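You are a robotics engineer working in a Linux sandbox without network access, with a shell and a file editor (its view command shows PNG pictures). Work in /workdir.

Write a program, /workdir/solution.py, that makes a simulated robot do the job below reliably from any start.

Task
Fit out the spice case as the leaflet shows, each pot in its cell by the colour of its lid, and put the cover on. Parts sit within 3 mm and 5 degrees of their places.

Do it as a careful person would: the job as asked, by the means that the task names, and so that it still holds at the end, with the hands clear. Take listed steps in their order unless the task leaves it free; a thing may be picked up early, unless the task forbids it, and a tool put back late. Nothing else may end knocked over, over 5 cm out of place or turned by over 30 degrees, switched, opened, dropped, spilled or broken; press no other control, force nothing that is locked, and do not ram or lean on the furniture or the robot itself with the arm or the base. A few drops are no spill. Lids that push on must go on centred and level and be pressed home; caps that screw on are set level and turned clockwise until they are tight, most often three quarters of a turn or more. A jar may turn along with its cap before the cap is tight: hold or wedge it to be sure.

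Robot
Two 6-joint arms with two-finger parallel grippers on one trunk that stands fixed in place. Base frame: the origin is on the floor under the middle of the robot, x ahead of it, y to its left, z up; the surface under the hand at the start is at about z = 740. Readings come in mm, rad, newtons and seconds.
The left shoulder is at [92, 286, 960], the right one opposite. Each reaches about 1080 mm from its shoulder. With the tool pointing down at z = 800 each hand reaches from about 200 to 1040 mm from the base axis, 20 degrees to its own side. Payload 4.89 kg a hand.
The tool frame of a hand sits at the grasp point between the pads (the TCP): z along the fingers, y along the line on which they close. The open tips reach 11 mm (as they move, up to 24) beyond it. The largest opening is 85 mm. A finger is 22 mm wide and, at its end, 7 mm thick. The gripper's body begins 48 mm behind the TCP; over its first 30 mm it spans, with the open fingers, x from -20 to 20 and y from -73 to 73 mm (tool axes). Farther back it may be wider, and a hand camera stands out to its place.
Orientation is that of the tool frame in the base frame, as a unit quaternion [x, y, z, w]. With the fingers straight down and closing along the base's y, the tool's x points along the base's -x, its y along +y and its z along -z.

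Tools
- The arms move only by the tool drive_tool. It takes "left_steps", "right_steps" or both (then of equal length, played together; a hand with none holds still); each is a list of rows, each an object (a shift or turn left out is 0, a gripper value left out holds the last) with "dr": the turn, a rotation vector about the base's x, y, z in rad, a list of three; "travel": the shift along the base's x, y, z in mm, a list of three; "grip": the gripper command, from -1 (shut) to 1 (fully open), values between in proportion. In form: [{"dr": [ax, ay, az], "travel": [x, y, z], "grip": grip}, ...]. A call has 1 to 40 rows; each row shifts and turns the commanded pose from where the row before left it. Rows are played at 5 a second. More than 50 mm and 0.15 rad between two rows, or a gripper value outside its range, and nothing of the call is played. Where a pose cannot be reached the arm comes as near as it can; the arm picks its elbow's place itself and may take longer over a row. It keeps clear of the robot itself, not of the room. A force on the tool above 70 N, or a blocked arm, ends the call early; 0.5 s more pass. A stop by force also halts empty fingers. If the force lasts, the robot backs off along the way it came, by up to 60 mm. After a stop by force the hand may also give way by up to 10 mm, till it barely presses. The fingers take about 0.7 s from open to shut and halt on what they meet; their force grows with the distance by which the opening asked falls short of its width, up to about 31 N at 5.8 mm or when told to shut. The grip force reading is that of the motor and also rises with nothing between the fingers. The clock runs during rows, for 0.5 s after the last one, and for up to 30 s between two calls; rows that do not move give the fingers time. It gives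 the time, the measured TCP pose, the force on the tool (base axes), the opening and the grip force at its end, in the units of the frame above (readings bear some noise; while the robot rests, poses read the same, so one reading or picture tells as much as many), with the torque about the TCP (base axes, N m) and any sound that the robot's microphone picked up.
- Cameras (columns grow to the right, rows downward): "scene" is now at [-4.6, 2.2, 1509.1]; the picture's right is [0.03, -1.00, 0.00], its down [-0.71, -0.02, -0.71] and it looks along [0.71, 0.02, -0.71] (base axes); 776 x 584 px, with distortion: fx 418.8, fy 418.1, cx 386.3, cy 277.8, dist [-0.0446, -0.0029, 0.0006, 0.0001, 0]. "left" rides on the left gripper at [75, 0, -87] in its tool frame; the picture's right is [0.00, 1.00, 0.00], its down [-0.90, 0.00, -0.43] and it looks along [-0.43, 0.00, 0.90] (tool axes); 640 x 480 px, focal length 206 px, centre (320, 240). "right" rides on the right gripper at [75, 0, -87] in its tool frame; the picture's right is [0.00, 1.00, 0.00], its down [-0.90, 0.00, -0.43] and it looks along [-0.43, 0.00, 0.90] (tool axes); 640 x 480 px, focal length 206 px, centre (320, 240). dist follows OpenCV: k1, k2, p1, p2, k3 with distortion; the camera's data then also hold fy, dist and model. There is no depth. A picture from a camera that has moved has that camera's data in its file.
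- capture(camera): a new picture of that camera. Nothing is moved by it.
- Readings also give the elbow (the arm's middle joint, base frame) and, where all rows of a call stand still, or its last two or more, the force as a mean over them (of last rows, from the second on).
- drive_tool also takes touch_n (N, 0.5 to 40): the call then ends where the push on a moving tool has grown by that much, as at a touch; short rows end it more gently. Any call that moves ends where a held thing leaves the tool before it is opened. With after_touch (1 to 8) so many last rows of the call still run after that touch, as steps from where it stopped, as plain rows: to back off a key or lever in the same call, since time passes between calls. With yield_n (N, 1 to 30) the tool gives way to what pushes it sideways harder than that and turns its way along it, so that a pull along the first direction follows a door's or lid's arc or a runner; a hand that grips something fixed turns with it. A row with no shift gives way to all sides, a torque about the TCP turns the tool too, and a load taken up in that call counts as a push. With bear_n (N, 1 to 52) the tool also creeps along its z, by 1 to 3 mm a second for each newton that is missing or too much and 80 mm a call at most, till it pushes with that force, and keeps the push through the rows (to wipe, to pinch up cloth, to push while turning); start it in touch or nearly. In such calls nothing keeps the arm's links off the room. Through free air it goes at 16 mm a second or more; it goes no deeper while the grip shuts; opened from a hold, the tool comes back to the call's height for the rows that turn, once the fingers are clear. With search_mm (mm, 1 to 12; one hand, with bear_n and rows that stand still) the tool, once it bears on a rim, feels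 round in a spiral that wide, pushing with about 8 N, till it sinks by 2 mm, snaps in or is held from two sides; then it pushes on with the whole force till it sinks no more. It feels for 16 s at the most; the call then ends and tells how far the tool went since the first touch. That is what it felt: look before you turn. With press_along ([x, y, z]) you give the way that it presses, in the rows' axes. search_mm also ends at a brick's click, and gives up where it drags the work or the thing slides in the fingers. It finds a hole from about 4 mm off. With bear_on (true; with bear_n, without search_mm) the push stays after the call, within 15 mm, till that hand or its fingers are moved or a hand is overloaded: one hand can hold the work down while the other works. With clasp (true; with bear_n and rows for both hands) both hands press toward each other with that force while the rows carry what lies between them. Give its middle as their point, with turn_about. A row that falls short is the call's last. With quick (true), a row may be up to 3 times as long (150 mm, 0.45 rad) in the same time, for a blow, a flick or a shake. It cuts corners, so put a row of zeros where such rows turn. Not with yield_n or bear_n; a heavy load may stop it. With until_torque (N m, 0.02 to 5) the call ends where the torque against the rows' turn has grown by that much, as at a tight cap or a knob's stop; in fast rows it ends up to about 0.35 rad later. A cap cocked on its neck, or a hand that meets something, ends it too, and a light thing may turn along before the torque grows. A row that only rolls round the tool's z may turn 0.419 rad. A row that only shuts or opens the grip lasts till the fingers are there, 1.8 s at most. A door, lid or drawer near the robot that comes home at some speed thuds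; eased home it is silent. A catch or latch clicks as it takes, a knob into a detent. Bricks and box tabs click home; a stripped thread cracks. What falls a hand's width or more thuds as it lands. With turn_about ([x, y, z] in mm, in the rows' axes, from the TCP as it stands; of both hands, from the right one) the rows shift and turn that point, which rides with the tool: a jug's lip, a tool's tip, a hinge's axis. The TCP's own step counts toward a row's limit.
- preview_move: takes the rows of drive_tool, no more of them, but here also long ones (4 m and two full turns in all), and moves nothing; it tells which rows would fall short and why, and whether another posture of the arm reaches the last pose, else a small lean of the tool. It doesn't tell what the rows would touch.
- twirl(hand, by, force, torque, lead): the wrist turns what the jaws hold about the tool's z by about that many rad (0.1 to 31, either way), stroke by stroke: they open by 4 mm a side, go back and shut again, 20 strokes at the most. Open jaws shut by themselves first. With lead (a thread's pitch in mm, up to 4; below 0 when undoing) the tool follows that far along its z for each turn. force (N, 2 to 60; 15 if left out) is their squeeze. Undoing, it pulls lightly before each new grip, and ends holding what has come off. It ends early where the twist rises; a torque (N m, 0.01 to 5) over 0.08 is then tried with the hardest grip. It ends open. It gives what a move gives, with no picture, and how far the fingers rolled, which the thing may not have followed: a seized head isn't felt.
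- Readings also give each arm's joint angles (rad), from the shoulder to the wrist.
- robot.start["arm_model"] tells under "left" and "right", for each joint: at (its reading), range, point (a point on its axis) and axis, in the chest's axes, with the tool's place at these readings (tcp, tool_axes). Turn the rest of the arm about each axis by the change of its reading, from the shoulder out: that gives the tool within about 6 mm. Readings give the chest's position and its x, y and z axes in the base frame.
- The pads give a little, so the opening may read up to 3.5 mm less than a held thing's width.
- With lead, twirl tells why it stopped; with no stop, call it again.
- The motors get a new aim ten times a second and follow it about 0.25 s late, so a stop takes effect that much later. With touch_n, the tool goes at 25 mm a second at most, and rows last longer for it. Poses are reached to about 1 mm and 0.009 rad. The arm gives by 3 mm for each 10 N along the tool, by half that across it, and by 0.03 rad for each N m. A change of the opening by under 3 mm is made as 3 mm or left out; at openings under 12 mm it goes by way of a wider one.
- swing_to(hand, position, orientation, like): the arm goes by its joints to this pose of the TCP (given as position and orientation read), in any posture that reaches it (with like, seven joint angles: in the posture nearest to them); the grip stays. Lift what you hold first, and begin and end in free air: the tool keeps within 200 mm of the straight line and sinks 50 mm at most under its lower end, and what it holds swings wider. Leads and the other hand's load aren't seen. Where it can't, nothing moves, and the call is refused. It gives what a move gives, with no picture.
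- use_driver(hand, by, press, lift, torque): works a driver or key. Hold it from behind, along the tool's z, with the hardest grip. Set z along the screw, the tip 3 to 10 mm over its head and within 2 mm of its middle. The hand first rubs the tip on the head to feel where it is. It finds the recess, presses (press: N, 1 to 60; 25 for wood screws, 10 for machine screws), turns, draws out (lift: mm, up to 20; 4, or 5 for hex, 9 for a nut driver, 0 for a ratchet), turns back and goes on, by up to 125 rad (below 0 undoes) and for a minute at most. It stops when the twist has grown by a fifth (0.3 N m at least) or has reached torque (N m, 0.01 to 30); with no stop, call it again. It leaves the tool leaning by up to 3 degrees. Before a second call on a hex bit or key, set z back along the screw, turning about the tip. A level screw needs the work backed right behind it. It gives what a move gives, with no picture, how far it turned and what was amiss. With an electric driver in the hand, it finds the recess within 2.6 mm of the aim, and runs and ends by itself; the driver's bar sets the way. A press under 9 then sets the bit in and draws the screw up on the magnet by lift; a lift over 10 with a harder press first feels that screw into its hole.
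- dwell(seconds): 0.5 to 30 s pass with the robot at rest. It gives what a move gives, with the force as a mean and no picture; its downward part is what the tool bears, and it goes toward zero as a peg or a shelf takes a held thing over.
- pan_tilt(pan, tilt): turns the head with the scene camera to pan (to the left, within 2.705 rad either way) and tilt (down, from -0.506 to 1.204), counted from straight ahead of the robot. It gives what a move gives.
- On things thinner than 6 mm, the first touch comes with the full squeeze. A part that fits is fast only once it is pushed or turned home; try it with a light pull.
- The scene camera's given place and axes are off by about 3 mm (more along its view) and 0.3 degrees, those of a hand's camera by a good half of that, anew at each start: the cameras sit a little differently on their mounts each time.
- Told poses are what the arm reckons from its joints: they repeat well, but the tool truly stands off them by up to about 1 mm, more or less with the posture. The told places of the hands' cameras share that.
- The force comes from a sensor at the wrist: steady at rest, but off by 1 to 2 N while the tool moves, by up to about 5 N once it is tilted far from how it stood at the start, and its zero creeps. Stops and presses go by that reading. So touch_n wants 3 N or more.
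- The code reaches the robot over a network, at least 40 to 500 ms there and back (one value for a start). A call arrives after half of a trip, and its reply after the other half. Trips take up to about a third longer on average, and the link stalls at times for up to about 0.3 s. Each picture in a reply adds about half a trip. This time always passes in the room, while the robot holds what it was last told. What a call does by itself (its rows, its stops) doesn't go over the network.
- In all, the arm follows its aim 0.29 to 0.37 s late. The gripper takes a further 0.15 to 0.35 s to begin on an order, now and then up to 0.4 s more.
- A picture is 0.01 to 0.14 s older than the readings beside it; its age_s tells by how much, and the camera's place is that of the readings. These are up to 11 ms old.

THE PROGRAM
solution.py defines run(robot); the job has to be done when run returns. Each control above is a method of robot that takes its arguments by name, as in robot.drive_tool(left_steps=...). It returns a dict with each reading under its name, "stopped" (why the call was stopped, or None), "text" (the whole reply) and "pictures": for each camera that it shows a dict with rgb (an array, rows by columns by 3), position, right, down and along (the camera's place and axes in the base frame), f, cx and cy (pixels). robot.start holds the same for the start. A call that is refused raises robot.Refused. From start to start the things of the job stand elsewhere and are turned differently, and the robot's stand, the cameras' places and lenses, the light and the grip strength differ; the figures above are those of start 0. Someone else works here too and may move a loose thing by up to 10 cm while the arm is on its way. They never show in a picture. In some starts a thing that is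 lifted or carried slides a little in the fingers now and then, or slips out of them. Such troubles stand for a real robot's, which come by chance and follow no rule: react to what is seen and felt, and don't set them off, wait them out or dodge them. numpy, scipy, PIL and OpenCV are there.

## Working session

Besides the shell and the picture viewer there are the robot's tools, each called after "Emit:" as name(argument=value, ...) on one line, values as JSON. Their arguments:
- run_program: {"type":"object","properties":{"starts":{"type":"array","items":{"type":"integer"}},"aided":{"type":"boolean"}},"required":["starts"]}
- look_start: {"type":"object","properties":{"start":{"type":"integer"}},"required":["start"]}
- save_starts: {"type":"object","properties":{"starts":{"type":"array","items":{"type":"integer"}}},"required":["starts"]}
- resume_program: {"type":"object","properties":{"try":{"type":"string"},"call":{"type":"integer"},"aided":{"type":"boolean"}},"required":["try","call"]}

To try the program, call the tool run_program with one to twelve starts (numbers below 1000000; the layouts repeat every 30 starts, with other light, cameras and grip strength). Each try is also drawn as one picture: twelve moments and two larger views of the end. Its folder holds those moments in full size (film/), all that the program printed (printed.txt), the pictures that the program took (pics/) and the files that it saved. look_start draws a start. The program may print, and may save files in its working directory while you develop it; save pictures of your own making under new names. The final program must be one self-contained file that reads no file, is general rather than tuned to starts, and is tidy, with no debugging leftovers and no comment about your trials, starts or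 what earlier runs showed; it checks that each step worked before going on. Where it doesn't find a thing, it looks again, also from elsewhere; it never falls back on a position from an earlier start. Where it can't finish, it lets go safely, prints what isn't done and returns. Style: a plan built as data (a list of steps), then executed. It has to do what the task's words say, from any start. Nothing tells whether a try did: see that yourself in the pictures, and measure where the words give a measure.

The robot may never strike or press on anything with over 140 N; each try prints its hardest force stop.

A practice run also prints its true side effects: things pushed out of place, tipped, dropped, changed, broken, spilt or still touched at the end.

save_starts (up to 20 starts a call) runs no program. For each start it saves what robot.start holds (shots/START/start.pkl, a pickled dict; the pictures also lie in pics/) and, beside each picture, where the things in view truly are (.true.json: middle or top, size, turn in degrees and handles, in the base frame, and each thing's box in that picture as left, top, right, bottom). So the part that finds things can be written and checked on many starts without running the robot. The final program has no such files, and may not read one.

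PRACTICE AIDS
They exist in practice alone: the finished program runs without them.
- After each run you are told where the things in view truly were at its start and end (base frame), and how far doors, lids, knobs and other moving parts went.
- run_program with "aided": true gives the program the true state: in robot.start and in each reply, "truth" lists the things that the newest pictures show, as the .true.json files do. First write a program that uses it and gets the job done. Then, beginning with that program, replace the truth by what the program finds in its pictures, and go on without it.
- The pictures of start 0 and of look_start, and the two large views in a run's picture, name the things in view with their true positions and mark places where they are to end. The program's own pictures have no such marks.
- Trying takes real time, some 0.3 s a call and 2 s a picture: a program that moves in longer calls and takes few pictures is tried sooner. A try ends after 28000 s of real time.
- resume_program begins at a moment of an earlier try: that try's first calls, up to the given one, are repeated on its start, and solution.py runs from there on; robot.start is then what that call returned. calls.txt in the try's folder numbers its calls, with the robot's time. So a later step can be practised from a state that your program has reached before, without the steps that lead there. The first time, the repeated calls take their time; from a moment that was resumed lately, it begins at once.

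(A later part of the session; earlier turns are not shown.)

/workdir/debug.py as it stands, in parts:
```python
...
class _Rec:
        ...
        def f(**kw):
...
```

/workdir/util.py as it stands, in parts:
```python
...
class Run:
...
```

View /workdir/runs/018_start3/film.png

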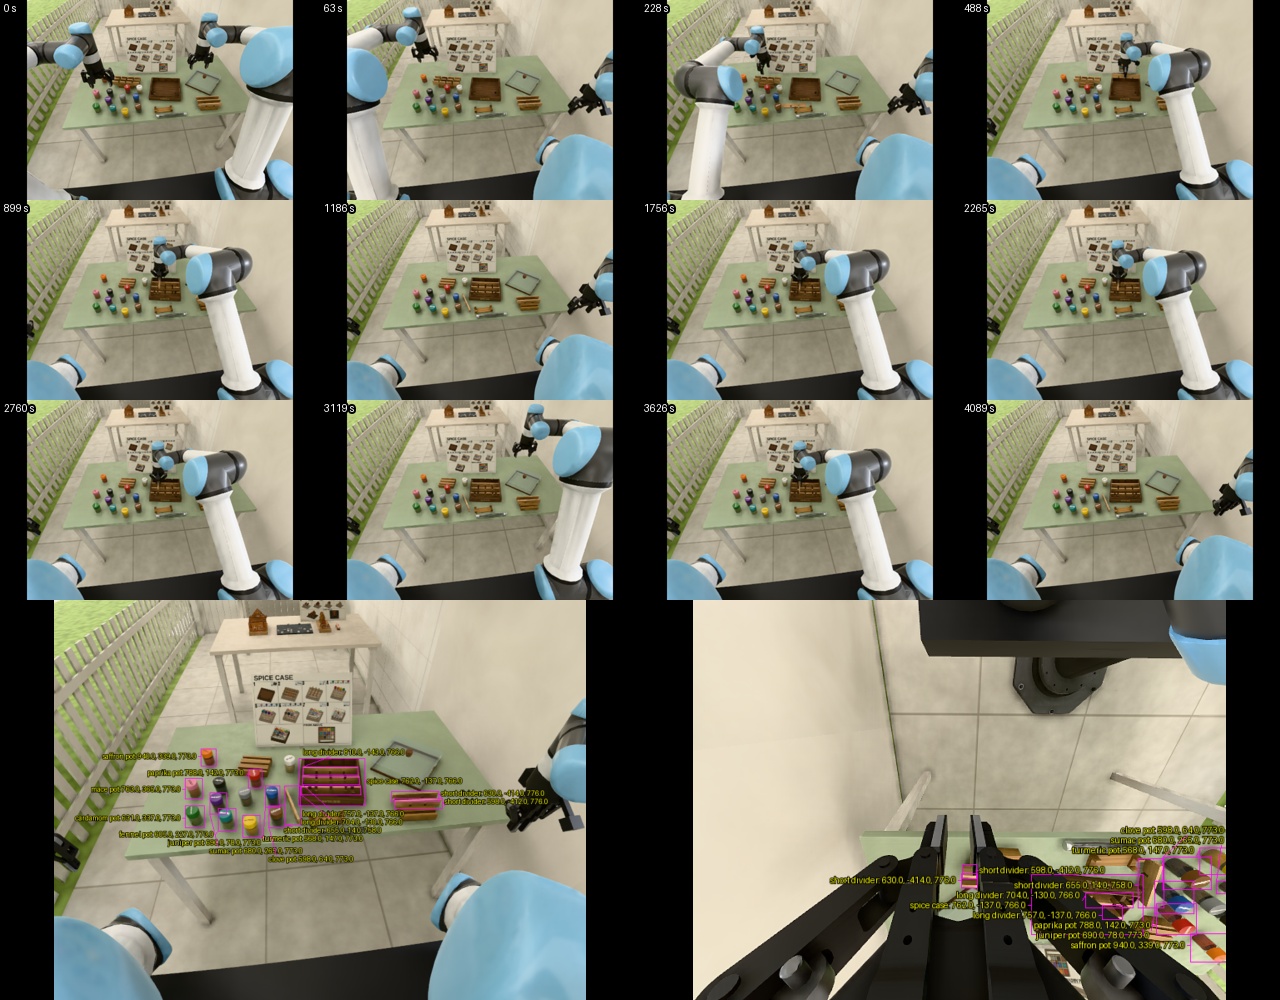

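```bash
cd /workdir && grep -n 'STRAYS\|strays' runs/018_start3/printed.txt | head -5 | cut -c1-200; cat t4.py; cat util.py; ls runs/018_start3/pics | sed -n '60,80p' | tr '\n' ' '
```

```text
44:[c82 p31 t238] STRAYS long divider [917. 143.]  []
45:[c82 p31 t238] strays long divider [917. 143.]  []
46:[c82 p31 t238] strays long divider [871. -97.] 0.45 (617.13 -17.59 744.61 | -94.10 0.2 -93.0) [0.43, 0.43, 0.32, 0.32]
47:[c89 p34 t283] STRAYS long divider [635. -19.] 0.62 (617.58 -17.56 743.16 | -94.38 -0.0 -90.7) [0.61, 0.6, 0.41, 0.4]
import util,sys,numpy as np
S=util.lib()
R=util.Run(sys.argv[1]); ims=[]
for c in sys.argv[2:]:
    c=int(c); b,arm,v=R.bench(S,c)
    if c+1<len(R.L): util.put_state(S,b,R.L[c+1][3])
    ims.append(util.draw(S,v,b.things,k=2)[:800,160:1120] if len(sys.argv)>3 else util.draw(S,v,b.things,k=2))
if len(ims)>2 and len(ims)%2: ims.append(ims[0]*0)
util.save('/tmp/m.png',np.vstack([np.hstack(ims[i:i+2]) for i in range(0,len(ims),2)]))
import numpy as np, cv2, pickle, json
def load(s): return pickle.load(open(f'/workdir/shots/{s}/start.pkl','rb'))
def project(c,P):
    P=np.asarray(P,float); d=P-np.asarray(c['position'])
    z=d@np.asarray(c['along']); x=d@np.asarray(c['right'])/z; y=d@np.asarray(c['down'])/z
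    if c.get('dist') is not None:
        k1,k2,p1,p2,k3=c['dist']; r=x*x+y*y; k=1+k1*r+k2*r*r+k3*r**3
        x,y=x*k+2*p1*x*y+p2*(r+2*x*x), y*k+p1*(r+2*y*y)+2*p2*x*y
    return np.stack([c['cx']+c['f']*x,c['cy']+c.get('fy',c['f'])*y],-1)
def ortho(c,z,x0,x1,y0,y1,res):
    xs=np.arange(x1,x0,-res); ys=np.arange(y1,y0,-res)
    X,Y=np.meshgrid(xs,ys,indexing='ij')
    uv=project(c,np.stack([X,Y,np.full_like(X,z)],-1)).astype(np.float32)
    return cv2.remap(c['rgb'],uv[...,0],uv[...,1],cv2.INTER_CUBIC)
def truth(s):
    seen={}
    for c in ('scene','left','right'):
        for t in json.load(open(f'/workdir/shots/{s}/pics/000_{c}.true.json'))['things']:
            seen[(t['name'],tuple(t.get('centre',[])))]=t
    return list(seen.values())
def save(p,im): cv2.imwrite(p,im[...,::-1] if im.ndim==3 else im)
def loadpic(p):
    c=json.load(open(p.replace('.png','.json')))
    c={k:(np.array(v) if isinstance(v,list) else v) for k,v in c.items()}
    c['rgb']=cv2.imread(p)[...,::-1].copy(); return c
def plane(c,o,u,v,u0,u1,v0,v1,k=6,gamma=0.65,grid=10):
    """rectify to plane o+a*u+b*v, a to the right, b up; tick marks"""
    A,Bv=np.meshgrid(np.arange(u0,u1,1/k),np.arange(v1,v0,-1/k))
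    P=np.asarray(o,float)+A[...,None]*np.asarray(u)+Bv[...,None]*np.asarray(v)
    uv=project(c,P).astype(np.float32)
    im=cv2.remap(c['rgb'],uv[...,0],uv[...,1],cv2.INTER_CUBIC)
    im=(255*(im/255.)**gamma).astype(np.uint8)
    for a in range(int(np.ceil(u0/grid))*grid,int(u1),grid):
        for b in range(int(np.ceil(v0/grid))*grid,int(v1),grid):
            cv2.circle(im,(int((a-u0)*k),int((v1-b)*k)),1,(0,255,255),-1)
        if a%(2*grid)==0: cv2.putText(im,str(a),(int((a-u0)*k)-8,12),0,0.4,(0,0,255),1)
    for b in range(int(np.ceil(v0/grid))*grid,int(v1),grid): cv2.putText(im,str(b),(0,int((v1-b)*k)+4),0,0.4,(0,0,255),1)
    return im
def ax(d): return np.array([np.cos(np.radians(d)),np.sin(np.radians(d)),0])
Z=np.array([0,0,1.])
def lib():
    import types,glob,sys
    m=types.ModuleType('sol'); sys.modules['sol']=m
    src=''.join(open(f).read() for f in sorted(glob.glob('/workdir/src/*.py')))
    open('/tmp/sol.py','w').write(src)
    exec(compile(src,'/tmp/sol.py','exec'),m.__dict__); return m
def draw(S,view,things,k=2,others=None,label=False):
    im=cv2.resize(np.clip(view.rgb*np.array([140,155,130]),0,255).astype(np.uint8),None,fx=k,fy=k,interpolation=cv2.INTER_CUBIC)
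    for t in things:
        if t.pose is None: continue
        P,_,_=S.visible_edges(view,t,things if others is None else others)
        for p in (view.project(P)+0.5)*k-0.5:
            cv2.circle(im,(int(round(p[0])),int(round(p[1]))),0 if k<3 else 1,(255,0,255) if t.shape.kind!='pot' else (0,255,255),-1)
        if label and len(P): cv2.putText(im,t.name[:6],tuple(int(a) for a in view.project(P).mean(0)*k),0,0.35,(255,255,255),1)
    return im

def put_state(S,b,st):
    ts=[b.case]+b.parts
    for t,(p,f,h) in zip(ts,st['things']): t.pose,t.fitted,t.inspected=p,f,h
    for a,(m,h,g,aim,*fg) in zip(b.arms,st['arms']): a.first_grip=fg[0] if fg else g; a.mount[:]=m; a.held=None if h is None else ts[h]; a.grip=g; a.aim=aim
    for t,f in zip(ts[1:],st.get('stray',[0]*21)[1:]): t.shape=b.shapes[t.name].stray if f else b.shapes[t.name]
    b.table=S.table_top(*st['table']); b.head_mount[:]=st['head']
class Run:
    def __init__(s,n):
        import glob
        n,_,st=str(n).partition(':'); s.dir=glob.glob('/workdir/runs/%03d_start%s'%(int(n),st or '*'))[0]; s.L=pickle.load(open(s.dir+'/calls.pkl','rb'))
        files=[f for f in sorted(glob.glob(s.dir+'/pics/*.png'),key=lambda f:int(f.split('/')[-1].split('_')[0])) if '/000_' not in f]
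        s.pic=dict(zip([i for i,e in enumerate(s.L) if i and e[2]['pictures']],files))
    def replay(s,b,call):
        for a in b.arms: a.camera_poses=[]
        for e in s.L[1:call]:
            b.arms[0].readings.update(e[2])
            for a in b.arms:
                a.hand=a.read_hand(); p=e[2]['pictures'].get(a.side)
                if p:
                    M=np.eye(4);M[:3]=np.array([p[k] for k in('right','down','along','position')]).T; a.note_camera(M)
    def bench(s,S,call):
        """bench as it was before the call, and the view that the call returned"""
        class R: start=dict(s.L[0][2]); Refused=Exception
        P=S.build_plan(); P=P if len(s.L[call][3]["things"])>20 else [P[i] for i in (0,6,16,18,19)]; b=S.Bench(R,P); put_state(S,b,s.L[call][3])
        s.replay(b,call)
        for i,a in enumerate(b.arms):
            if a.held and len(s.L[call][3]['arms'][i])<5:
                k=call
                while s.L[k][3]['arms'][i][1] is not None: k-=1
                a.first_grip=s.L[k+1][3]['arms'][i][2]
        if call not in s.pic: return b,None,None
        cam=s.L[call][1]['camera']; arm={'left':b.arms[0],'right':b.arms[1],'scene':None}[cam]
        R.capture=lambda camera: {'pictures':{camera:loadpic(s.pic[call])}}
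        return b,arm,b.look(arm)

def _p(T):
    from scipy.spatial.transform import Rotation
    if T is None: return 'None'
    e=Rotation.from_matrix(T[:3,:3]).as_euler('ZYX',degrees=True)
    return '(%.2f %.2f %.2f | %.2f %.1f %.1f)'%(*T[:3,3],*e)
np.set_printoptions(precision=2,suppress=True,linewidth=200)
098_right.png 1003_right.json 1003_right.png 100_scene.json 100_scene.png 1010_right.json 1010_right.png 1015_right.json 1015_right.png 1026_right.json 1026_right.png 1031_right.json 1031_right.png 1039_right.json 1039_right.png 103_left.json 103_left.png 1047_left.json 1047_left.png 1050_left.json 1050_left.png 
```

```bash
cd /workdir && cat src/1_parts.py
```

```text
"""Fit out the spice case: dividers, pots by lid colour, vanilla tube, cover.

Every part has a small solid model.  Parts are found by matching that model in the pictures,
and are measured again in the hand, together with the case, before they are felt into place.
Lengths are in mm, angles in degrees, poses are 4 x 4 matrices in the base frame.
"""
from contextlib import suppress
from copy import copy
from dataclasses import dataclass
from functools import cache
from itertools import cycle, dropwhile, islice, product

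import cv2
import numpy as np
from numpy.linalg import inv, norm
from scipy.spatial.transform import Rotation


# ---------------------------------------------------------------- geometry

def pose(x=0.0, y=0.0, z=0.0, yaw=0.0, pitch=0.0, roll=0.0):
    matrix = np.eye(4)
    matrix[:3, :3] = Rotation.from_euler("ZYX", [yaw, pitch, roll], degrees=True).as_matrix()
    matrix[:3, 3] = x, y, z
    return matrix


def apply(matrix, points):
    return np.asarray(points, float) @ matrix[:3, :3].T + matrix[:3, 3]


def shifted(matrix, x=0.0, y=0.0, z=0.0):
    moved = matrix.copy()
    moved[:3, 3] += x, y, z
    return moved


def nudge(step, pivot=(0, 0, 0)):
    """The motion given by three shifts and a rotation vector (rad) about a pivot."""
    matrix = np.eye(4)
    matrix[:3, :3] = Rotation.from_rotvec(step[3:6]).as_matrix()
    matrix[:3, 3] = step[:3] + np.asarray(pivot) - matrix[:3, :3] @ pivot
    return matrix


def turned(matrix, pivot, yaw=0.0, pitch=0.0, roll=0.0):
    """A pose turned about its own axes through a pivot."""
    return matrix @ pose(*pivot, yaw, pitch, roll) @ pose(*np.negative(pivot))


def wrap(angle, period=360.0):
    return (angle + period / 2) % period - period / 2


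def yaw_of(matrix):
    return np.degrees(np.arctan2(matrix[1, 0], matrix[0, 0]))


def slant_of(matrix):
    return np.degrees(np.arccos(np.clip(matrix[2, 2], -1, 1)))


def turn_between(start, end):
    return Rotation.from_matrix(end[:3, :3] @ start[:3, :3].T).as_rotvec()


def apart(one, other):
    """The level distance between two poses."""
    return norm(one[:2, 3] - other[:2, 3])


def unit(vectors):
    return vectors / np.maximum(norm(vectors, axis=-1, keepdims=True), 1e-9)


def ramp(value, low, high):
    return np.clip((value - low) / (high - low), 0, 1)


class Solid:
    """A box or, with an axis, the cylinder inscribed in that box."""

    def __init__(self, x, y, z, axis=None):
        low, high = np.sort(np.array([x, y, z], float)).T
        self.middle, self.half, self.axis = (low + high) / 2, (high - low) / 2, axis
        self.across = [i for i in range(3) if i != axis]

    def entry(self, eye, rays, grow=0.0):
        """The multiple of each ray at which it enters the solid; infinite where it misses."""
        start, half = eye - self.middle, self.half + grow
        rays = np.where(np.abs(rays) < 1e-9, 1e-9, rays)
        first, second = (-half - start) / rays, (half - start) / rays
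        near, far = np.minimum(first, second).max(1), np.maximum(first, second).min(1)
        if self.axis is not None:
            origin, flat, radius = start[self.across], rays[:, self.across], half[self.across[0]]
            a, b = (flat ** 2).sum(1), flat @ origin
            root = np.sqrt(np.maximum(b * b - a * (origin @ origin - radius ** 2), 0))
            near, far = np.maximum(near, (-b - root) / a), np.minimum(far, (-b + root) / a)
        return np.where((near < far) & (far > 0), near, np.inf)

    def distance(self, points):
        """How far points lie outside the solid; negative inside."""
        beyond = np.abs(points - self.middle) - self.half
        if self.axis is not None:
            radial = norm((points - self.middle)[..., self.across], axis=-1)
            beyond = np.stack([radial - self.half[self.across[0]], beyond[..., self.axis]], -1)
        return norm(np.maximum(beyond, 0), axis=-1) + np.minimum(beyond.max(-1), 0)

    def line(self, offset, along, outward, spacing, least=3):
        """Rows of point, tangent and outward direction along a straight edge."""
        count, tangent = max(least, int(2 * self.half[along] / spacing)), np.eye(3)[along]
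        steps = np.linspace(-1, 1, count + 2)[1:-1, None] * self.half[along]
        points = self.middle + offset + steps * tangent
        return np.hstack(np.broadcast_arrays(points, tangent, outward))

    def box_edges(self, eye, up, shape):
        """The edges that show from the eye.  Sides seen at a grazing angle mirror the table."""
        axes = np.eye(3)
        for (i, j), a, b in product(((0, 1), (0, 2), (1, 2)), (-1, 1), (-1, 1)):
            faces = np.array([a * axes[i], b * axes[j]])
            offset = faces.sum(0) * self.half
            sight = faces @ (eye - self.middle - offset)
            if not shape.top_only and sight.max() > 0:
                rows = self.line(offset, 3 - i - j, faces.sum(0), shape.spacing)
                showing = unit(eye - rows[:, :3]) @ faces.T - shape.gloss * (1 - faces @ up)
                yield rows[(showing.max(1) > 0.25) & (showing.min(1) < 0)]
            elif shape.top_only and faces[1, 2] > 0 and sight[1] > 0:
                yield self.line(offset, 3 - i - j, faces[0], shape.spacing, 12 if sight[0] < 0 else 3)

    def cylinder_edges(self, eye, shape):
        """The rims and flanks that show from the eye."""
        axes = np.eye(3)
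        (u, v), radius = axes[self.across], self.half[self.across[0]]
        angles = np.arange(0, 2 * np.pi, shape.spacing / radius)[:, None]
        radial = np.cos(angles) * u + np.sin(angles) * v
        sight = (eye - self.middle)[self.across]
        for cap in (axes[self.axis], -axes[self.axis]):
            points, outward = self.middle + cap * self.half + radius * radial, cap + radial
            keep = ((eye - points) @ cap > 0) != (((eye - points) * radial).sum(1) > 0)
            if shape.top_only:
                facing, outward = radial[:, self.across] @ unit(sight), outward - radial
                keep = keep & (np.abs(facing) > 0.6) if cap @ self.middle > 0 else facing > 0.6
            yield np.hstack([points, np.cross(cap, radial), outward])[keep]
        for side in (-1, 1) if norm(sight) > 1.5 * radius else ():
            angle = np.arctan2(sight[1], sight[0]) + side * np.arccos(radius / norm(sight))
            outward = np.cos(angle) * u + np.sin(angle) * v
            yield self.line(radius * outward, self.axis, outward, shape.spacing)

    def edges(self, eye, up, shape):
        boxy = self.axis is None
        return self.box_edges(eye, up, shape) if boxy else self.cylinder_edges(eye, shape)


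def block(length, width, z, x=0.0, y=0.0):
    return Solid((x - length / 2, x + length / 2), (y - width / 2, y + width / 2), z)


def disc(radius, z):
    return Solid((-radius, radius), (-radius, radius), z, axis=2)


def roller(x, radius):
    return Solid(x, (-radius, radius), (0, 2 * radius), axis=0)


def walls(length, width, thickness, z):
    return [wall for side in (-0.5, 0.5) for wall in (
        block(length, thickness, z, y=side * (width - thickness)),
        block(thickness, width, z, x=side * (length - thickness)))]


def between_slots(half, slots, width=9.0):
    """The stretches of a board of this half length that its slots leave standing."""
    ends = [-half] + [at + side * width for at in sorted(slots) for side in (-0.5, 0.5)] + [half]
    return list(zip(ends[::2], ends[1::2]))


# ---------------------------------------------------------------- colours
# All of these take pictures whose channels are divided by those of the table top.

def redness(rgb):
    return (rgb[..., 0] - rgb[..., 1]) / (rgb[..., 0] + 0.15)


def dark_wood(rgb):
    return ramp(redness(rgb), 0.08, 0.18) * ramp(rgb[..., 0], 1.1, 0.85)


def light_wood(rgb):
    yellowish = ramp(rgb[..., 2] - rgb[..., 1], 0.12, 0.04)
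    brown = ramp(redness(rgb), 0.07, 0.15) * ramp(redness(rgb), 0.46, 0.38)
    return brown * yellowish * ramp(rgb[..., 0], 0.7, 1.45)


def bare_table(rgb, tolerance=0.14):
    tint = np.abs(rgb[..., ::2] / (rgb[..., 1:2] + 1e-3) - 1).max(-1)
    return ramp(tint, tolerance, tolerance / 2) * ramp(rgb[..., 1], 0.4, 0.55)


def silver(rgb):
    neutral = np.minimum(rgb[..., 0], rgb[..., 2]) / (rgb[..., 1] + 1e-3) - 1
    return ramp(neutral, 0.02, 0.08) * ramp(rgb[..., 1], 0.55, 0.9)


def vanilla(rgb):
    return ramp(rgb[..., 1], 0.9, 0.55) * ramp(rgb[..., 2] - rgb[..., 1], -0.06, 0.02)


def dark_tone(rgb):
    return rgb[..., 0] - 2 * rgb[..., 1]


def light_tone(rgb):
    return 2 * rgb[..., 0] - 1.2 * rgb[..., 1] - 0.4 * rgb[..., 2]


def silver_tone(rgb):
    return 2 * rgb[..., 2] + 0.3 * rgb[..., 0] - 2.15 * rgb[..., 1]


def cap_tone(rgb):
    return (silver_tone(rgb) + rgb[..., 2]) / 2


def behind_glass(rgb):
    return ramp(dark_tone(rgb), -1.2, -0.6)


LID_COLOURS = {
    "red": (1.13, 0.30, 0.25), "orange": (1.45, 0.75, 0.36), "yellow": (1.47, 1.15, 0.32),
    "green": (0.45, 0.79, 0.50), "teal": (0.37, 0.81, 0.97), "blue": (0.28, 0.52, 1.13),
    "purple": (0.66, 0.40, 0.98), "pink": (1.45, 0.86, 1.18), "brown": (0.74, 0.46, 0.33),
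    "black": (0.27, 0.25, 0.30), "grey": (0.83, 0.77, 0.93), "white": (1.45, 1.30, 1.50),
}


def lid_mismatch(rgb, colour, shade=0.1):
    """How unlike a lid's colour a pixel is, in standard deviations; shade and glare count little."""
    mean = np.array(LID_COLOURS[colour])
    spread = ((0.04 + 0.1 * mean.std()) ** 2 * np.eye(3) + shade ** 2 * np.outer(mean, mean)
              + 0.08 ** 2)
    whiten = np.linalg.cholesky(inv(spread))
    return norm((rgb - mean.astype(np.float32)) @ whiten.astype(np.float32), axis=-1)


# ---------------------------------------------------------------- the parts
# A part's frame lies in the middle of its foot, with x along its length and z up.

TABLE = 740.0
FLOOR, RIM, LINER = 8.0, 36.0, 44.0           # heights of the case's floor, outer wall and liner
LONG_SLOTS, SHORT_SLOTS = (47.5, -5.5, -58.5), (-53.0, 0.0, 53.0)
CELL_ROWS, CELL_COLUMNS = (74.0, 21.0, -32.0), (-79.5, -26.5, 26.5, 79.5)
TUBE_ROW, CRADLE = -79.5, 39.0
RACK, REST = 18.0, 12.0                       # how high racks and rest hold dividers and tube


@dataclass(eq=False)
class Patch:
    """An area that stands out from its surroundings, seen in a level plane at some height."""
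    likeness: object
    solids: list
    height: float


@dataclass(eq=False)
class Shape:
    kind: str
    solids: list                # what is opaque and in the way
    outline: list               # the solids whose edges are measured
    tone: object                # falls on crossing those edges outward
    patches: list               # what it is first found by
    period: float               # the turn after which it looks the same; 0 if it is round
    top_only: bool = False
    spacing: float = 3.0
    levels: tuple = (0,)        # the heights over the table at which it may wait
    glass: tuple = ()           # solids that are in the way but hide nothing
    weight: float = 1.0         # makes up for being hard to see, or easy to imagine
    gloss: float = 0.0          # how readily its upright sides mirror the table
    stray: "Stray" = None       # the same part after a fall

    @property
    def extent(self):
        """Half its length and half its width."""
        return np.max([np.abs(solid.middle) + solid.half for solid in self.solids], 0)[:2]


@dataclass(eq=False)
class Stray(Shape):
    """The shape of a part that may lie anyhow, in the frame that it has when it lies flat."""
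    standing: np.ndarray = None     # the frame of the upright part
    pivot: tuple = ()               # the middle of what it is found by
    attitudes: tuple = ((),)        # the turns about that in which it is tried
    likenesses: tuple = ((),)       # the turns about that which leave it the same


ROLLS = tuple((0, 0, roll) for roll in range(0, 360, 2))


def case_shape():
    outer = walls(228, 217, 8, (0, RIM))
    liner = [block(212, 4, (0, LINER), y=-98.5)]
    liner += [Solid(x, (96.5, 100.5), (0, LINER)) for x in between_slots(106, SHORT_SLOTS)]
    liner += [Solid((102 * side, 106 * side), y, (0, LINER))
              for side in (-1, 1) for y in between_slots(100.5, LONG_SLOTS)]
    solids = outer + liner + [block(228, 217, (0, FLOOR))]
    patches = [Patch(dark_wood, solids, RIM), Patch(dark_wood, outer + liner, RIM)]
    return Shape("case", solids, outer + liner, dark_tone, patches, 180)


def flat_divider_shape(upper, lower):
    """A divider on its face, its top edge toward y, made of these stretches of either half."""
    solids = [Solid(x, (0, 18), (0, 8)) for x in upper] + [Solid(x, (-18, 0), (0, 8)) for x in lower]
    face = Patch(light_wood, [Solid(upper[0], (-16, 16), (0, 8))], 4)
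    return Stray("flat divider", solids, solids, light_tone, [face], 180, gloss=0.45,
                 standing=pose(0, -18, 4, roll=-90), pivot=(0, 0, 4), attitudes=ROLLS[::15],
                 likenesses=((), (0, 180)))


def long_divider_shape():
    teeth = [Solid(x, (-4, 4), (0, 36)) for x in between_slots(105.4, SHORT_SLOTS, 10.6)]
    return Shape("long divider", teeth + [block(211, 8, (0, 18))], teeth, light_tone,
                 [Patch(light_wood, teeth, 36)], 180, top_only=True, spacing=2, levels=(RACK, 0),
                 stray=flat_divider_shape([(-105.4, 105.4)], between_slots(105.4, SHORT_SLOTS, 10.6)))


def short_divider_shape():
    board = [block(162.5, 8, (0, 36))]
    solids = [block(162.5, 8, (18, 36)), Solid((-72.75, 81.25), (-4, 4), (0, 36))]
    return Shape("short divider", solids, board, light_tone, [Patch(light_wood, board, 36)], 180,
                 top_only=True, spacing=2, levels=(RACK, 0),
                 stray=flat_divider_shape([(-81.25, 81.25)], between_slots(77, (-26.5, 26.5), 10.6)))


def pot_shape(colour):
    def likeness(rgb):
        return ramp(lid_mismatch(rgb, colour), 3.5, 1.5)

    def tone(rgb):
        return -0.08 * lid_mismatch(rgb, colour, 0.2)

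    blot = Patch(likeness, [Solid((4.5, 42.5), (-19, 19), (0, 42), axis=2)], 21)
    attitudes = ((0, -90), (0, 90), *product(range(0, 360, 30), (-60, -30, 0, 30, 60)))
    lying = Stray("lying pot", [roller((-33, 33), 21)], [roller((14, 33), 21)], tone, [blot], 0,
                  spacing=1.5, standing=pose(-33, 0, 21, pitch=90), pivot=(23.5, 0, 21),
                  attitudes=attitudes, likenesses=ROLLS)
    lid = [disc(20.8, (46, 65.6))]
    return Shape("pot", lid + [disc(20.4, (0, 46))], lid, tone, [Patch(likeness, lid, 65)], 0,
                 spacing=1.5, stray=lying)


def pot_foot_shape():
    foot = [disc(20.5, (1, 6))]
    return Shape("pot foot", foot + [disc(20.4, (1, 46))], foot, silver_tone, [], 0, spacing=1)


def tube_shape():
    caps = [roller((-95.5, -79.5), 12), roller((79.5, 95.5), 12)]
    patches = [Patch(silver, caps, 12), Patch(vanilla, [roller((-78, 78), 10)], 12)]
    looks = "tube", [roller((-95.5, 95.5), 12)], caps, cap_tone, patches, 180, True, 1
    stray = Stray(*looks, standing=pose(), pivot=(0, 0, 12), likenesses=ROLLS,
                  attitudes=tuple(product([0], range(-30, 31, 6))))
    return Shape(*looks, levels=(REST, 0), weight=1.5, stray=stray)


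def cover_shape():
    frame, knob = walls(222, 211, 4, (0, 12)), [disc(13.6, (57, 73.5))]
    patches = [Patch(behind_glass, frame, 6), Patch(dark_wood, knob, 70)]
    looks = "cover", frame + knob + [disc(9, (48, 57))], frame + knob, dark_tone, patches, 180
    glass, slopes = (block(222, 211, (0, 48)),), (-24, -12, 0, 12, 24)
    stray = Stray(*looks, glass=glass, standing=pose(), pivot=(0, 0, 65),
                  attitudes=tuple(product((0, 90), slopes, slopes)))
    return Shape(*looks, glass=glass, stray=stray)


@dataclass(eq=False)
class Thing:
    name: str
    shape: Shape
    pose: np.ndarray = None     # None while its place is not known
    fitted: bool = False        # it sits in the case
    inspected: bool = False     # it is known how high it lies, and which way round
    misses: tuple = ()          # the poses in which a hand has just failed to grip it
    last_seen: np.ndarray = None

    @property
    def is_stray(self):
        return isinstance(self.shape, Stray)

    @property
    def spine(self):
        """Points along the middles of its solids."""
        return apply(self.pose, [solid.middle + k * solid.half * (1, 0, 0)
                                 for solid in self.shape.solids for k in (-0.7, 0, 0.7)])

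    def lose(self):
        if self.pose is not None:
            self.last_seen, self.pose = self.pose, None

    def move_to(self, place, riders=()):
        for rider in riders:
            rider.pose = place @ inv(self.pose) @ rider.pose
        self.pose = place

    def entry(self, eye, rays, grow=0.0, solids=None):
        local, rays = apply(inv(self.pose), eye), rays @ self.pose[:3, :3]
        return np.min([solid.entry(local, rays, grow) for solid in solids or self.shape.solids], 0)

    def distance(self, points):
        local = apply(inv(self.pose), points)
        return np.min([solid.distance(local) for solid in (*self.shape.solids, *self.shape.glass)], 0)

    def covers(self, points, margin=0.0):
        """Whether points lie within its ground plan."""
        local = np.abs(apply(inv(self.pose), points))[..., :2]
        return (local < self.shape.extent + margin).all(-1)
```

```bash
cd /workdir && cat src/2_vision.py
```

```text
# ---------------------------------------------------------------- seeing

# How far a pose may give in a fit: mm along, then rad about, the thing's own axes.
ON_TABLE = (30, 30, 0.5, 1e-4, 1e-4, 0.2)
ANYHOW = (20, 20, 20, 0.3, 0.3, 0.3)
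MOUNT_PLAY = (1.5, 1.5, 2.5, 0.003, 0.003, 0.003)

# The right half of the gripper in its own camera's picture, at openings of 8 and 85 mm.
GRIPPER_SHUT = np.array([(0, 368), (14, 368), (12, 305), (5, 290), (5, 248), (26, 248), (42, 290),
                         (84, 294), (300, 440), (300, 480), (0, 480)])
GRIPPER_OPEN = np.array([(0, 364), (76, 364), (84, 335), (66, 290), (68, 260), (96, 260),
                         (146, 316), (208, 322), (320, 440), (320, 480), (0, 480)])


class View:
    """A picture, evened out by the colour of the table, with the camera that took it."""

    def __init__(self, picture, table, mount, opening=None):
        self.told = np.eye(4)
        self.told[:3] = np.array([picture[k] for k in ("right", "down", "along", "position")]).T
        self.mount = mount
        self.focal = np.array([picture["f"], picture.get("fy", picture["f"])])
        self.centre = np.array([picture["cx"], picture["cy"]])
        self.distortion = picture.get("dist")
        rgb = np.asarray(picture["rgb"], np.float32)
        self.clear = np.ones(rgb.shape[:2], np.float32)
        if opening is not None:
            share = (opening - 8) / 77
            half = GRIPPER_SHUT + (GRIPPER_OPEN - GRIPPER_SHUT) * (share, share ** 3)
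            for side in (-1, 1):
                cv2.fillPoly(self.clear, [np.int32(half * (side, 1) + (self.centre[0], 0))], 0)
        self.rgb = rgb / self.table_colour(rgb, table)

    def table_colour(self, rgb, table):
        rows, columns = (5 * index for index in np.nonzero(self.clear[::5, ::5]))
        flat = (np.column_stack([columns, rows]) - self.centre) / self.focal
        rays = np.column_stack([flat, np.ones(len(flat))]) @ self.camera[:3, :3].T
        spots = self.eye + rays * (TABLE - self.eye[2]) / np.minimum(rays[:, 2:], -1e-3)
        pixels = rgb[rows, columns] + 1
        green = 1 - (pixels[:, 0] + pixels[:, 2]) / (2 * pixels[:, 1])
        bare = (table.covers(spots) & (green > 0.06) & (green < 0.26)
                & (pixels[:, 1] > 70) & (pixels[:, 0] < 1.08 * pixels[:, 1]))
        return np.median(pixels[bare] if bare.sum() > 50 else pixels, 0)

    @property
    def camera(self):
        return self.told @ nudge(self.mount)

    @property
    def eye(self):
        return self.camera[:3, 3]

    def project(self, points):
        local = apply(inv(self.camera), points)
        flat = np.clip(local[..., :2] / np.maximum(local[..., 2:], 1e-3), -1.8, 1.8)
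        if self.distortion is not None:
            k1, k2, p1, p2, k3 = self.distortion
            r2 = np.minimum((flat ** 2).sum(-1, keepdims=True), 2.0)
            skew = 2 * (flat @ np.array([p2, p1]))[..., None]
            flat = flat * (1 + k1 * r2 + k2 * r2 ** 2 + k3 * r2 ** 3 + skew) + r2 * (p2, p1)
        return flat * self.focal + self.centre

    @staticmethod
    def sample(image, pixels):
        return cv2.remap(image, np.float32(pixels), None, cv2.INTER_LINEAR)

    def shows(self, points):
        return self.sample(self.clear, self.project(points)[None])[0] > 0.99

    def colours(self, points):
        return self.sample(self.rgb, self.project(points)[None])[0]

    def without(self, things):
        """The same view, blind to where some things are."""
        view = copy(self)
        view.clear = self.clear.copy()
        corners = np.array(list(product((-1, 1), repeat=3)))
        for thing in things:
            for solid in thing.shape.solids:
                pixels = self.project(apply(thing.pose, solid.middle + corners * (solid.half + 1)))
                cv2.fillConvexPoly(view.clear, cv2.convexHull(np.int32(pixels.round())), 0)
        return view

    def level(self, grid, z):
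        """The picture thrown onto a level plane, and where that plane is in sight."""
        pixels = self.project(np.dstack([grid, np.full(grid.shape[:2], z)]))
        return self.sample(self.rgb, pixels), np.float32(self.sample(self.clear, pixels) > 0.99)


def square_grid(centre, half, step):
    line = np.arange(-int(half / step), int(half / step) + 1) * step
    return np.dstack(np.meshgrid(line + centre[0], line + centre[1]))


def stencils(patch, half, step):
    """Masks of a patch and of a band round it."""
    grid = square_grid((0, 0), half, step)
    gap = np.min([solid.distance(np.dstack([grid, np.full(grid.shape[:2], solid.middle[2])]))
                  for solid in patch.solids], 0)
    return np.float32(ramp(gap, step / 2, -step / 2)), np.float32((gap > 1) & (gap < 8))


def search(views, shape, z, centre, radius, yaws=None, step=1.5, count=1, others=()):
    """The poses at height z near a centre where a shape's patches stand out best, with scores."""
    half = 10 + norm(shape.extent)
    grid = square_grid(centre, radius + half, step)
    layers = []
    for patch in shape.patches:
        planes = [view.level(grid, z + patch.height) for view in views]
        layers.append((sum(np.float32(patch.likeness(rgb)) * seen for rgb, seen in planes),
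                       sum(seen for _, seen in planes), stencils(patch, half, step)))
    margin, enough = int(half / step), 0.7 if len(views) == 1 else 2.0
    inner = grid[margin:-margin, margin:-margin]
    best, best_yaw = np.full(inner.shape[:2], -1.0), np.zeros(inner.shape[:2])
    for yaw in np.arange(0, shape.period or 1, max(2, 250 // half)) if yaws is None else yaws:
        turn, score = cv2.getRotationMatrix2D((margin, margin), -float(yaw), 1), 0
        for likeness, seen, masks in layers:
            for sign, mask in zip((1, -1), masks):
                mask = cv2.warpAffine(mask, turn, mask.shape) / mask.sum()
                share = np.maximum(cv2.matchTemplate(seen, mask, cv2.TM_CCORR), enough)
                score = score + sign * cv2.matchTemplate(likeness, mask, cv2.TM_CCORR) / share
        best_yaw[score > best] = yaw
        best = np.maximum(best, score)
    best[norm(inner - np.asarray(centre)[:2], axis=-1) > radius] = -1
    found = []
    while len(found) < count and best.max() > -1:
        peak = np.unravel_index(best.argmax(), best.shape)
        place = pose(*inner[peak], z, best_yaw[peak])
        if not any(other.covers(place[:3, 3], 10) for other in others):
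            found.append((best[peak] / len(layers), place))
        local = np.abs((inner - inner[peak]) @ place[:2, :2])
        best[(local[..., 0] < 0.7 * half) & (local[..., 1] < 20)] = -1
    return found


def visible_edges(view, thing, others):
    """Points on a thing's outline that the camera can see, with their tangents and normals."""
    shape, eye, turn = thing.shape, view.eye, thing.pose[:3, :3].T
    local_eye, up = apply(inv(thing.pose), eye), thing.pose[2, :3]
    runs = [run for solid in shape.outline for run in solid.edges(local_eye, up, shape)]
    rows = np.vstack(runs + [np.empty((0, 9))])
    points, tangents = apply(thing.pose, rows[:, :3]), rows[:, 3:6] @ turn
    if not len(points):
        return points, points, points
    rays = points - eye
    normals = unit(np.cross(rays, tangents))
    normals *= np.sign((normals * (rows[:, 6:] @ turn)).sum(1))[:, None]
    beside = rays + normals * norm(rays, axis=1, keepdims=True) / view.focal[0]
    keep = view.shows(points) & view.shows(points + 4 * (beside - rays))
    keep &= thing.entry(eye, rays, -0.3) > 1
    if shape.gloss:
        keep &= thing.distance(points + 2 * rows[:, 6:] @ turn) > 2.5
    elif not shape.top_only:
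        for ray in (0.8 * rays + 0.2 * beside, 2 * beside - rays):
            keep &= np.isinf(thing.entry(eye, ray, solids=shape.outline))
        if shape.kind == "case":
            keep &= np.isinf(thing.entry(eye, beside))
    for other in others:
        if other is not thing and other.pose is not None and keep.any():
            keep[keep] = other.entry(eye, rays[keep], 1.5) > 0.98
    return points[keep], tangents[keep], normals[keep]


def measure_edges(view, thing, others, reach):
    """For each outline point: the pixels that a mm of its motion makes across the edge, the
    pixels by which the pictured edge lies outside it, and how distinct that edge is."""
    points, tangents, normals = visible_edges(view, thing, others)
    if not len(points):
        return points, points, np.zeros(0), np.zeros(0)
    pixels = view.project(points)
    along = unit(view.project(points + 0.1 * tangents) - pixels)
    across = along[:, ::-1] * (1, -1)
    gain = ((view.project(points + 0.1 * normals) - pixels) * across).sum(1) / 0.1
    across *= np.sign(gain)[:, None]
    steps = np.arange(-reach - 1.5, reach + 1.6, 0.5)
    lines = pixels[:, None] + steps[:, None] * across[:, None]
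    rgb = np.mean([view.sample(view.rgb, lines + k * along[:, None]) for k in (-1, 0, 1)], 0)
    tone = thing.shape.tone(rgb)
    fall = (tone[:, :-4] + tone[:, 1:-3] - tone[:, 3:-1] - tone[:, 4:]) / 2
    before, here, after, steps = fall[:, :-2], fall[:, 1:-1], fall[:, 2:], steps[3:-3]
    peaks = np.where((here >= before) & (here > after), np.maximum(here, 0), 0)
    pick = np.arange(len(points)), (peaks * np.exp(-0.7 * (steps / reach) ** 2)).argmax(1)
    bend = np.minimum((before + after - 2 * here)[pick], -1e-6)
    offsets = steps[pick[1]] + 0.5 * np.clip((before - after)[pick] / (2 * bend), -0.5, 0.5)
    return points, normals * np.abs(gain)[:, None], offsets, ramp(peaks[pick], 0.03, 0.1)


def motion_rows(frame, pivot, points, gains):
    """How edges move in the picture with shifts along, and turns about, a frame's axes."""
    levers = np.cross(points - apply(frame, pivot), gains)
    return np.hstack([gains @ frame[:3, :3], levers @ frame[:3, :3]])


def fit(views, thing, others=(), play=ON_TABLE, reaches=(5, 3, 2, 2), pivot=(0, 0, 0),
        riders=(), calibrate=False):
    """Move a thing, and what rides on it, till the outlines lie on the pictured edges; with
    calibrate, the views' mount moves too.  Returns the share of outline that is borne out."""
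    start, mount = thing.pose, views[0].mount
    state = np.concatenate([np.zeros(6), mount, [0]])     # pose, mount, widening by blur
    spread = np.concatenate([play, MOUNT_PLAY, [0.15]])
    free = np.array([True] * 6 + [calibrate] * 6 + [True])
    support = 0.0
    for reach in reaches:
        rows, offsets, distinct = [], [], []
        for view, member in product(views, (thing, *riders)):
            points, gains, offset, weight = measure_edges(view, member, others, reach)
            rows.append(np.hstack([motion_rows(thing.pose, pivot, points, gains),
                                   -motion_rows(view.camera, (0, 0, 0), points, gains),
                                   np.ones((len(points), 1))]))
            offsets.append(offset)
            distinct.append(weight)
        rows = (np.vstack(rows) * spread)[:, free]
        offsets, distinct = np.concatenate(offsets), np.concatenate(distinct)
        if len(offsets) < 20:
            return 0.0
        misses = offsets
        for scale in (reach, reach / 2, reach / 4, reach / 4):
            weighted = rows.T * (0.7 * distinct / (1 + (misses / scale) ** 2))
            step = np.linalg.solve(weighted @ rows + np.eye(free.sum()),
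                                   weighted @ offsets - (state / spread)[free])
            misses = offsets - rows @ step
        state[free] += step * spread[free]
        thing.move_to(start @ nudge(state[:6], pivot), riders)
        mount[:] = state[6:12]
        support = np.mean(distinct * (np.abs(misses) < 1.0))
    return support


def table_top(centre, length, width, yaw):
    shape = Shape("table", [block(length, width, (-20, 0))], [], None, [], 180)
    return Thing("table", shape, pose(centre[0], centre[1], TABLE, yaw))


def find_table(view, centre):
    grid = square_grid(centre, 900, 5)
    rgb, seen = view.level(grid, TABLE)
    bare = np.uint8(bare_table(cv2.blur(rgb, (3, 3)), 0.07) * seen > 0.5)
    bare = cv2.morphologyEx(bare, cv2.MORPH_OPEN, np.ones((4, 4), np.uint8))
    labels = cv2.connectedComponents(bare)[1]
    middle = labels[(np.abs(grid - centre) < (120, 450)).all(-1)]
    spots = grid[np.isin(labels, middle[middle > 0])]
    if len(spots) < 2000:
        return None
    middle, (length, width), yaw = cv2.minAreaRect(np.float32(spots))
    return table_top(middle, length, width, yaw)


def slot_darkness(views, case_pose):
    """How much darker the liner is where this pose of the case has its slots."""
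    slots = [((x, 96.5), (0, -1)) for x in SHORT_SLOTS]
    slots += [((102 * side, y), (-side, 0)) for y in LONG_SLOTS for side in (-1, 1)]
    votes = []
    for view, ((x, y), (nx, ny)), z in product(views, slots, (20, 26, 32)):
        sight = unit(apply(inv(case_pose), view.eye) - (x, y, z))
        points = apply(case_pose, [(x + k * ny, y + k * nx, z) for k in (-2, 0, 2, -9, -7, 7, 9)])
        if sight @ (nx, ny, 0) > 0.3 and sight[2] > 0.3 and view.shows(points).all():
            shade = np.log(view.colours(points)[:, 0] + 0.05)
            votes.append(min(shade[3:5].mean(), shade[5:].mean()) - shade[:3].mean())
    return np.mean(votes) if votes else 0.0


def step_evidence(view, divider, others):
    """Positive if a short divider's stepped end is where its pose has it, negative if opposite."""
    turned = Thing(divider.name, divider.shape, divider.pose @ pose(yaw=180))
    corner = list(product(np.arange(-81, -72), (-4, 4), np.arange(1, 18)))
    wood = []
    for stepped, whole in ((divider, turned), (turned, divider)):
        points = apply(stepped.pose, corner)
        rays = points - view.eye
        telling = (view.shows(points) & np.isinf(stepped.entry(view.eye, rays, 1))
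                   & np.isfinite(whole.entry(view.eye, rays, -1)))
        for other in others:
            if other is not divider and other.pose is not None:
                telling &= np.isinf(other.entry(view.eye, rays, 1, other.shape.outline))
        if telling.sum() < 8:
            return 0.0
        wood.append(np.mean(redness(view.colours(points[telling])) > 0.1))
    return wood[1] - wood[0]


def overlap(one, other):
    """Whether two things would have to share their room."""
    gap = min(one.distance(other.spine).min(), other.distance(one.spine).min())
    return gap < (-1 if one.is_stray or other.is_stray else 8)


def best_first(pairs):
    return sorted(pairs, key=lambda pair: -pair[0])


def sightings(views, shape, centre, radius, count, others, step, reach, yaws=None, levels=None):
    """Upright things of a shape that the views bear out near a centre, each with its merit."""
    found = []
    for z in levels or [TABLE + level for level in shape.levels]:
        for score, place in search(views, shape, z, centre, radius, yaws, step, count, others):
            if score > 0.12:
                thing = Thing(shape.kind, shape, place)
                support = fit(views, thing, others, ON_TABLE, (reach, 3, 2, 2))
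                if support > 0.3:
                    found.append((shape.weight * score * support, thing))
    return best_first(found)


def agreement(views, thing, others):
    """How much more a thing's colour shows where it should than just beside that."""
    shape, inside, beside = thing.shape, [np.zeros(40)], [np.zeros(1)]
    size = max(norm(np.abs(solid.middle - shape.pivot) + solid.half) for solid in shape.outline)
    grid = square_grid((0, 0), 1.2 * size + 8, 2 + size / 100).reshape(-1, 2)
    for view in views:
        eye = view.eye
        points = apply(thing.pose, shape.pivot) + grid @ view.camera[:3, :2].T
        points = points[view.shows(points)]
        rays = points[np.isfinite(thing.entry(eye, points - eye, 7, shape.outline))] - eye
        if len(rays):
            front = np.min([other.entry(eye, rays, -1) for other in (thing, *others)], 0)
            shown = thing.entry(eye, rays, solids=shape.outline) < front
            likeness = shape.patches[0].likeness(view.colours(eye + rays))
            inside.append(likeness[shown])
            beside.append(likeness[~shown])
    return np.concatenate(inside).mean() - np.concatenate(beside).mean()


def stray_sightings(views, shape, centre, radius, count, others, step, reach):
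    """Things of a shape, at any height and slope, that the views bear out near a centre."""
    places, found = [], []
    for score, place in best_first(pair for z in range(0, 120, 12) for pair in search(
            views, shape, TABLE + z, centre, radius, None, step, count)):
        if score > 0.1 and all(norm((place - other)[:3, 3]) > 15 * step for other in places):
            places.append(place)
    for place in places[:count]:
        near = [other for other in others if other.covers(place[:3, 3], shape.extent[0] + 50)]
        guesses = [Thing(shape.kind, shape, turned(place, shape.pivot, *turn))
                   for turn in shape.attitudes]
        for _, thing in best_first((agreement(views, guess, near), guess) for guess in guesses)[:6]:
            support = fit(views, thing, near, ANYHOW, (2 * reach, reach, reach, 3, 2, 2), shape.pivot)
            thing.pose = max((turned(thing.pose, shape.pivot, *turn) for turn in shape.likenesses),
                             key=lambda like: like[2, 2])
            found.append((support * agreement(views, thing, near), thing))
    return best_first(found)
```

```bash
cd /workdir && rm -f /tmp/m.png; python3 - <<'E'
import util
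R=util.Run('18:3'); print([ (c,f.split('/')[-1]) for c,f in R.pic.items() if 80<c<130])
E
python3 t4.py 18:3 85 87 89 115
```

```text
[(82, '107_left.png'), (85, '111_right.png'), (87, '113_right.png'), (89, '116_right.png'), (92, '120_left.png'), (105, '135_right.png'), (113, '144_right.png'), (115, '146_right.png'), (117, '148_right.png'), (123, '155_right.png'), (128, '160_right.png')]
```

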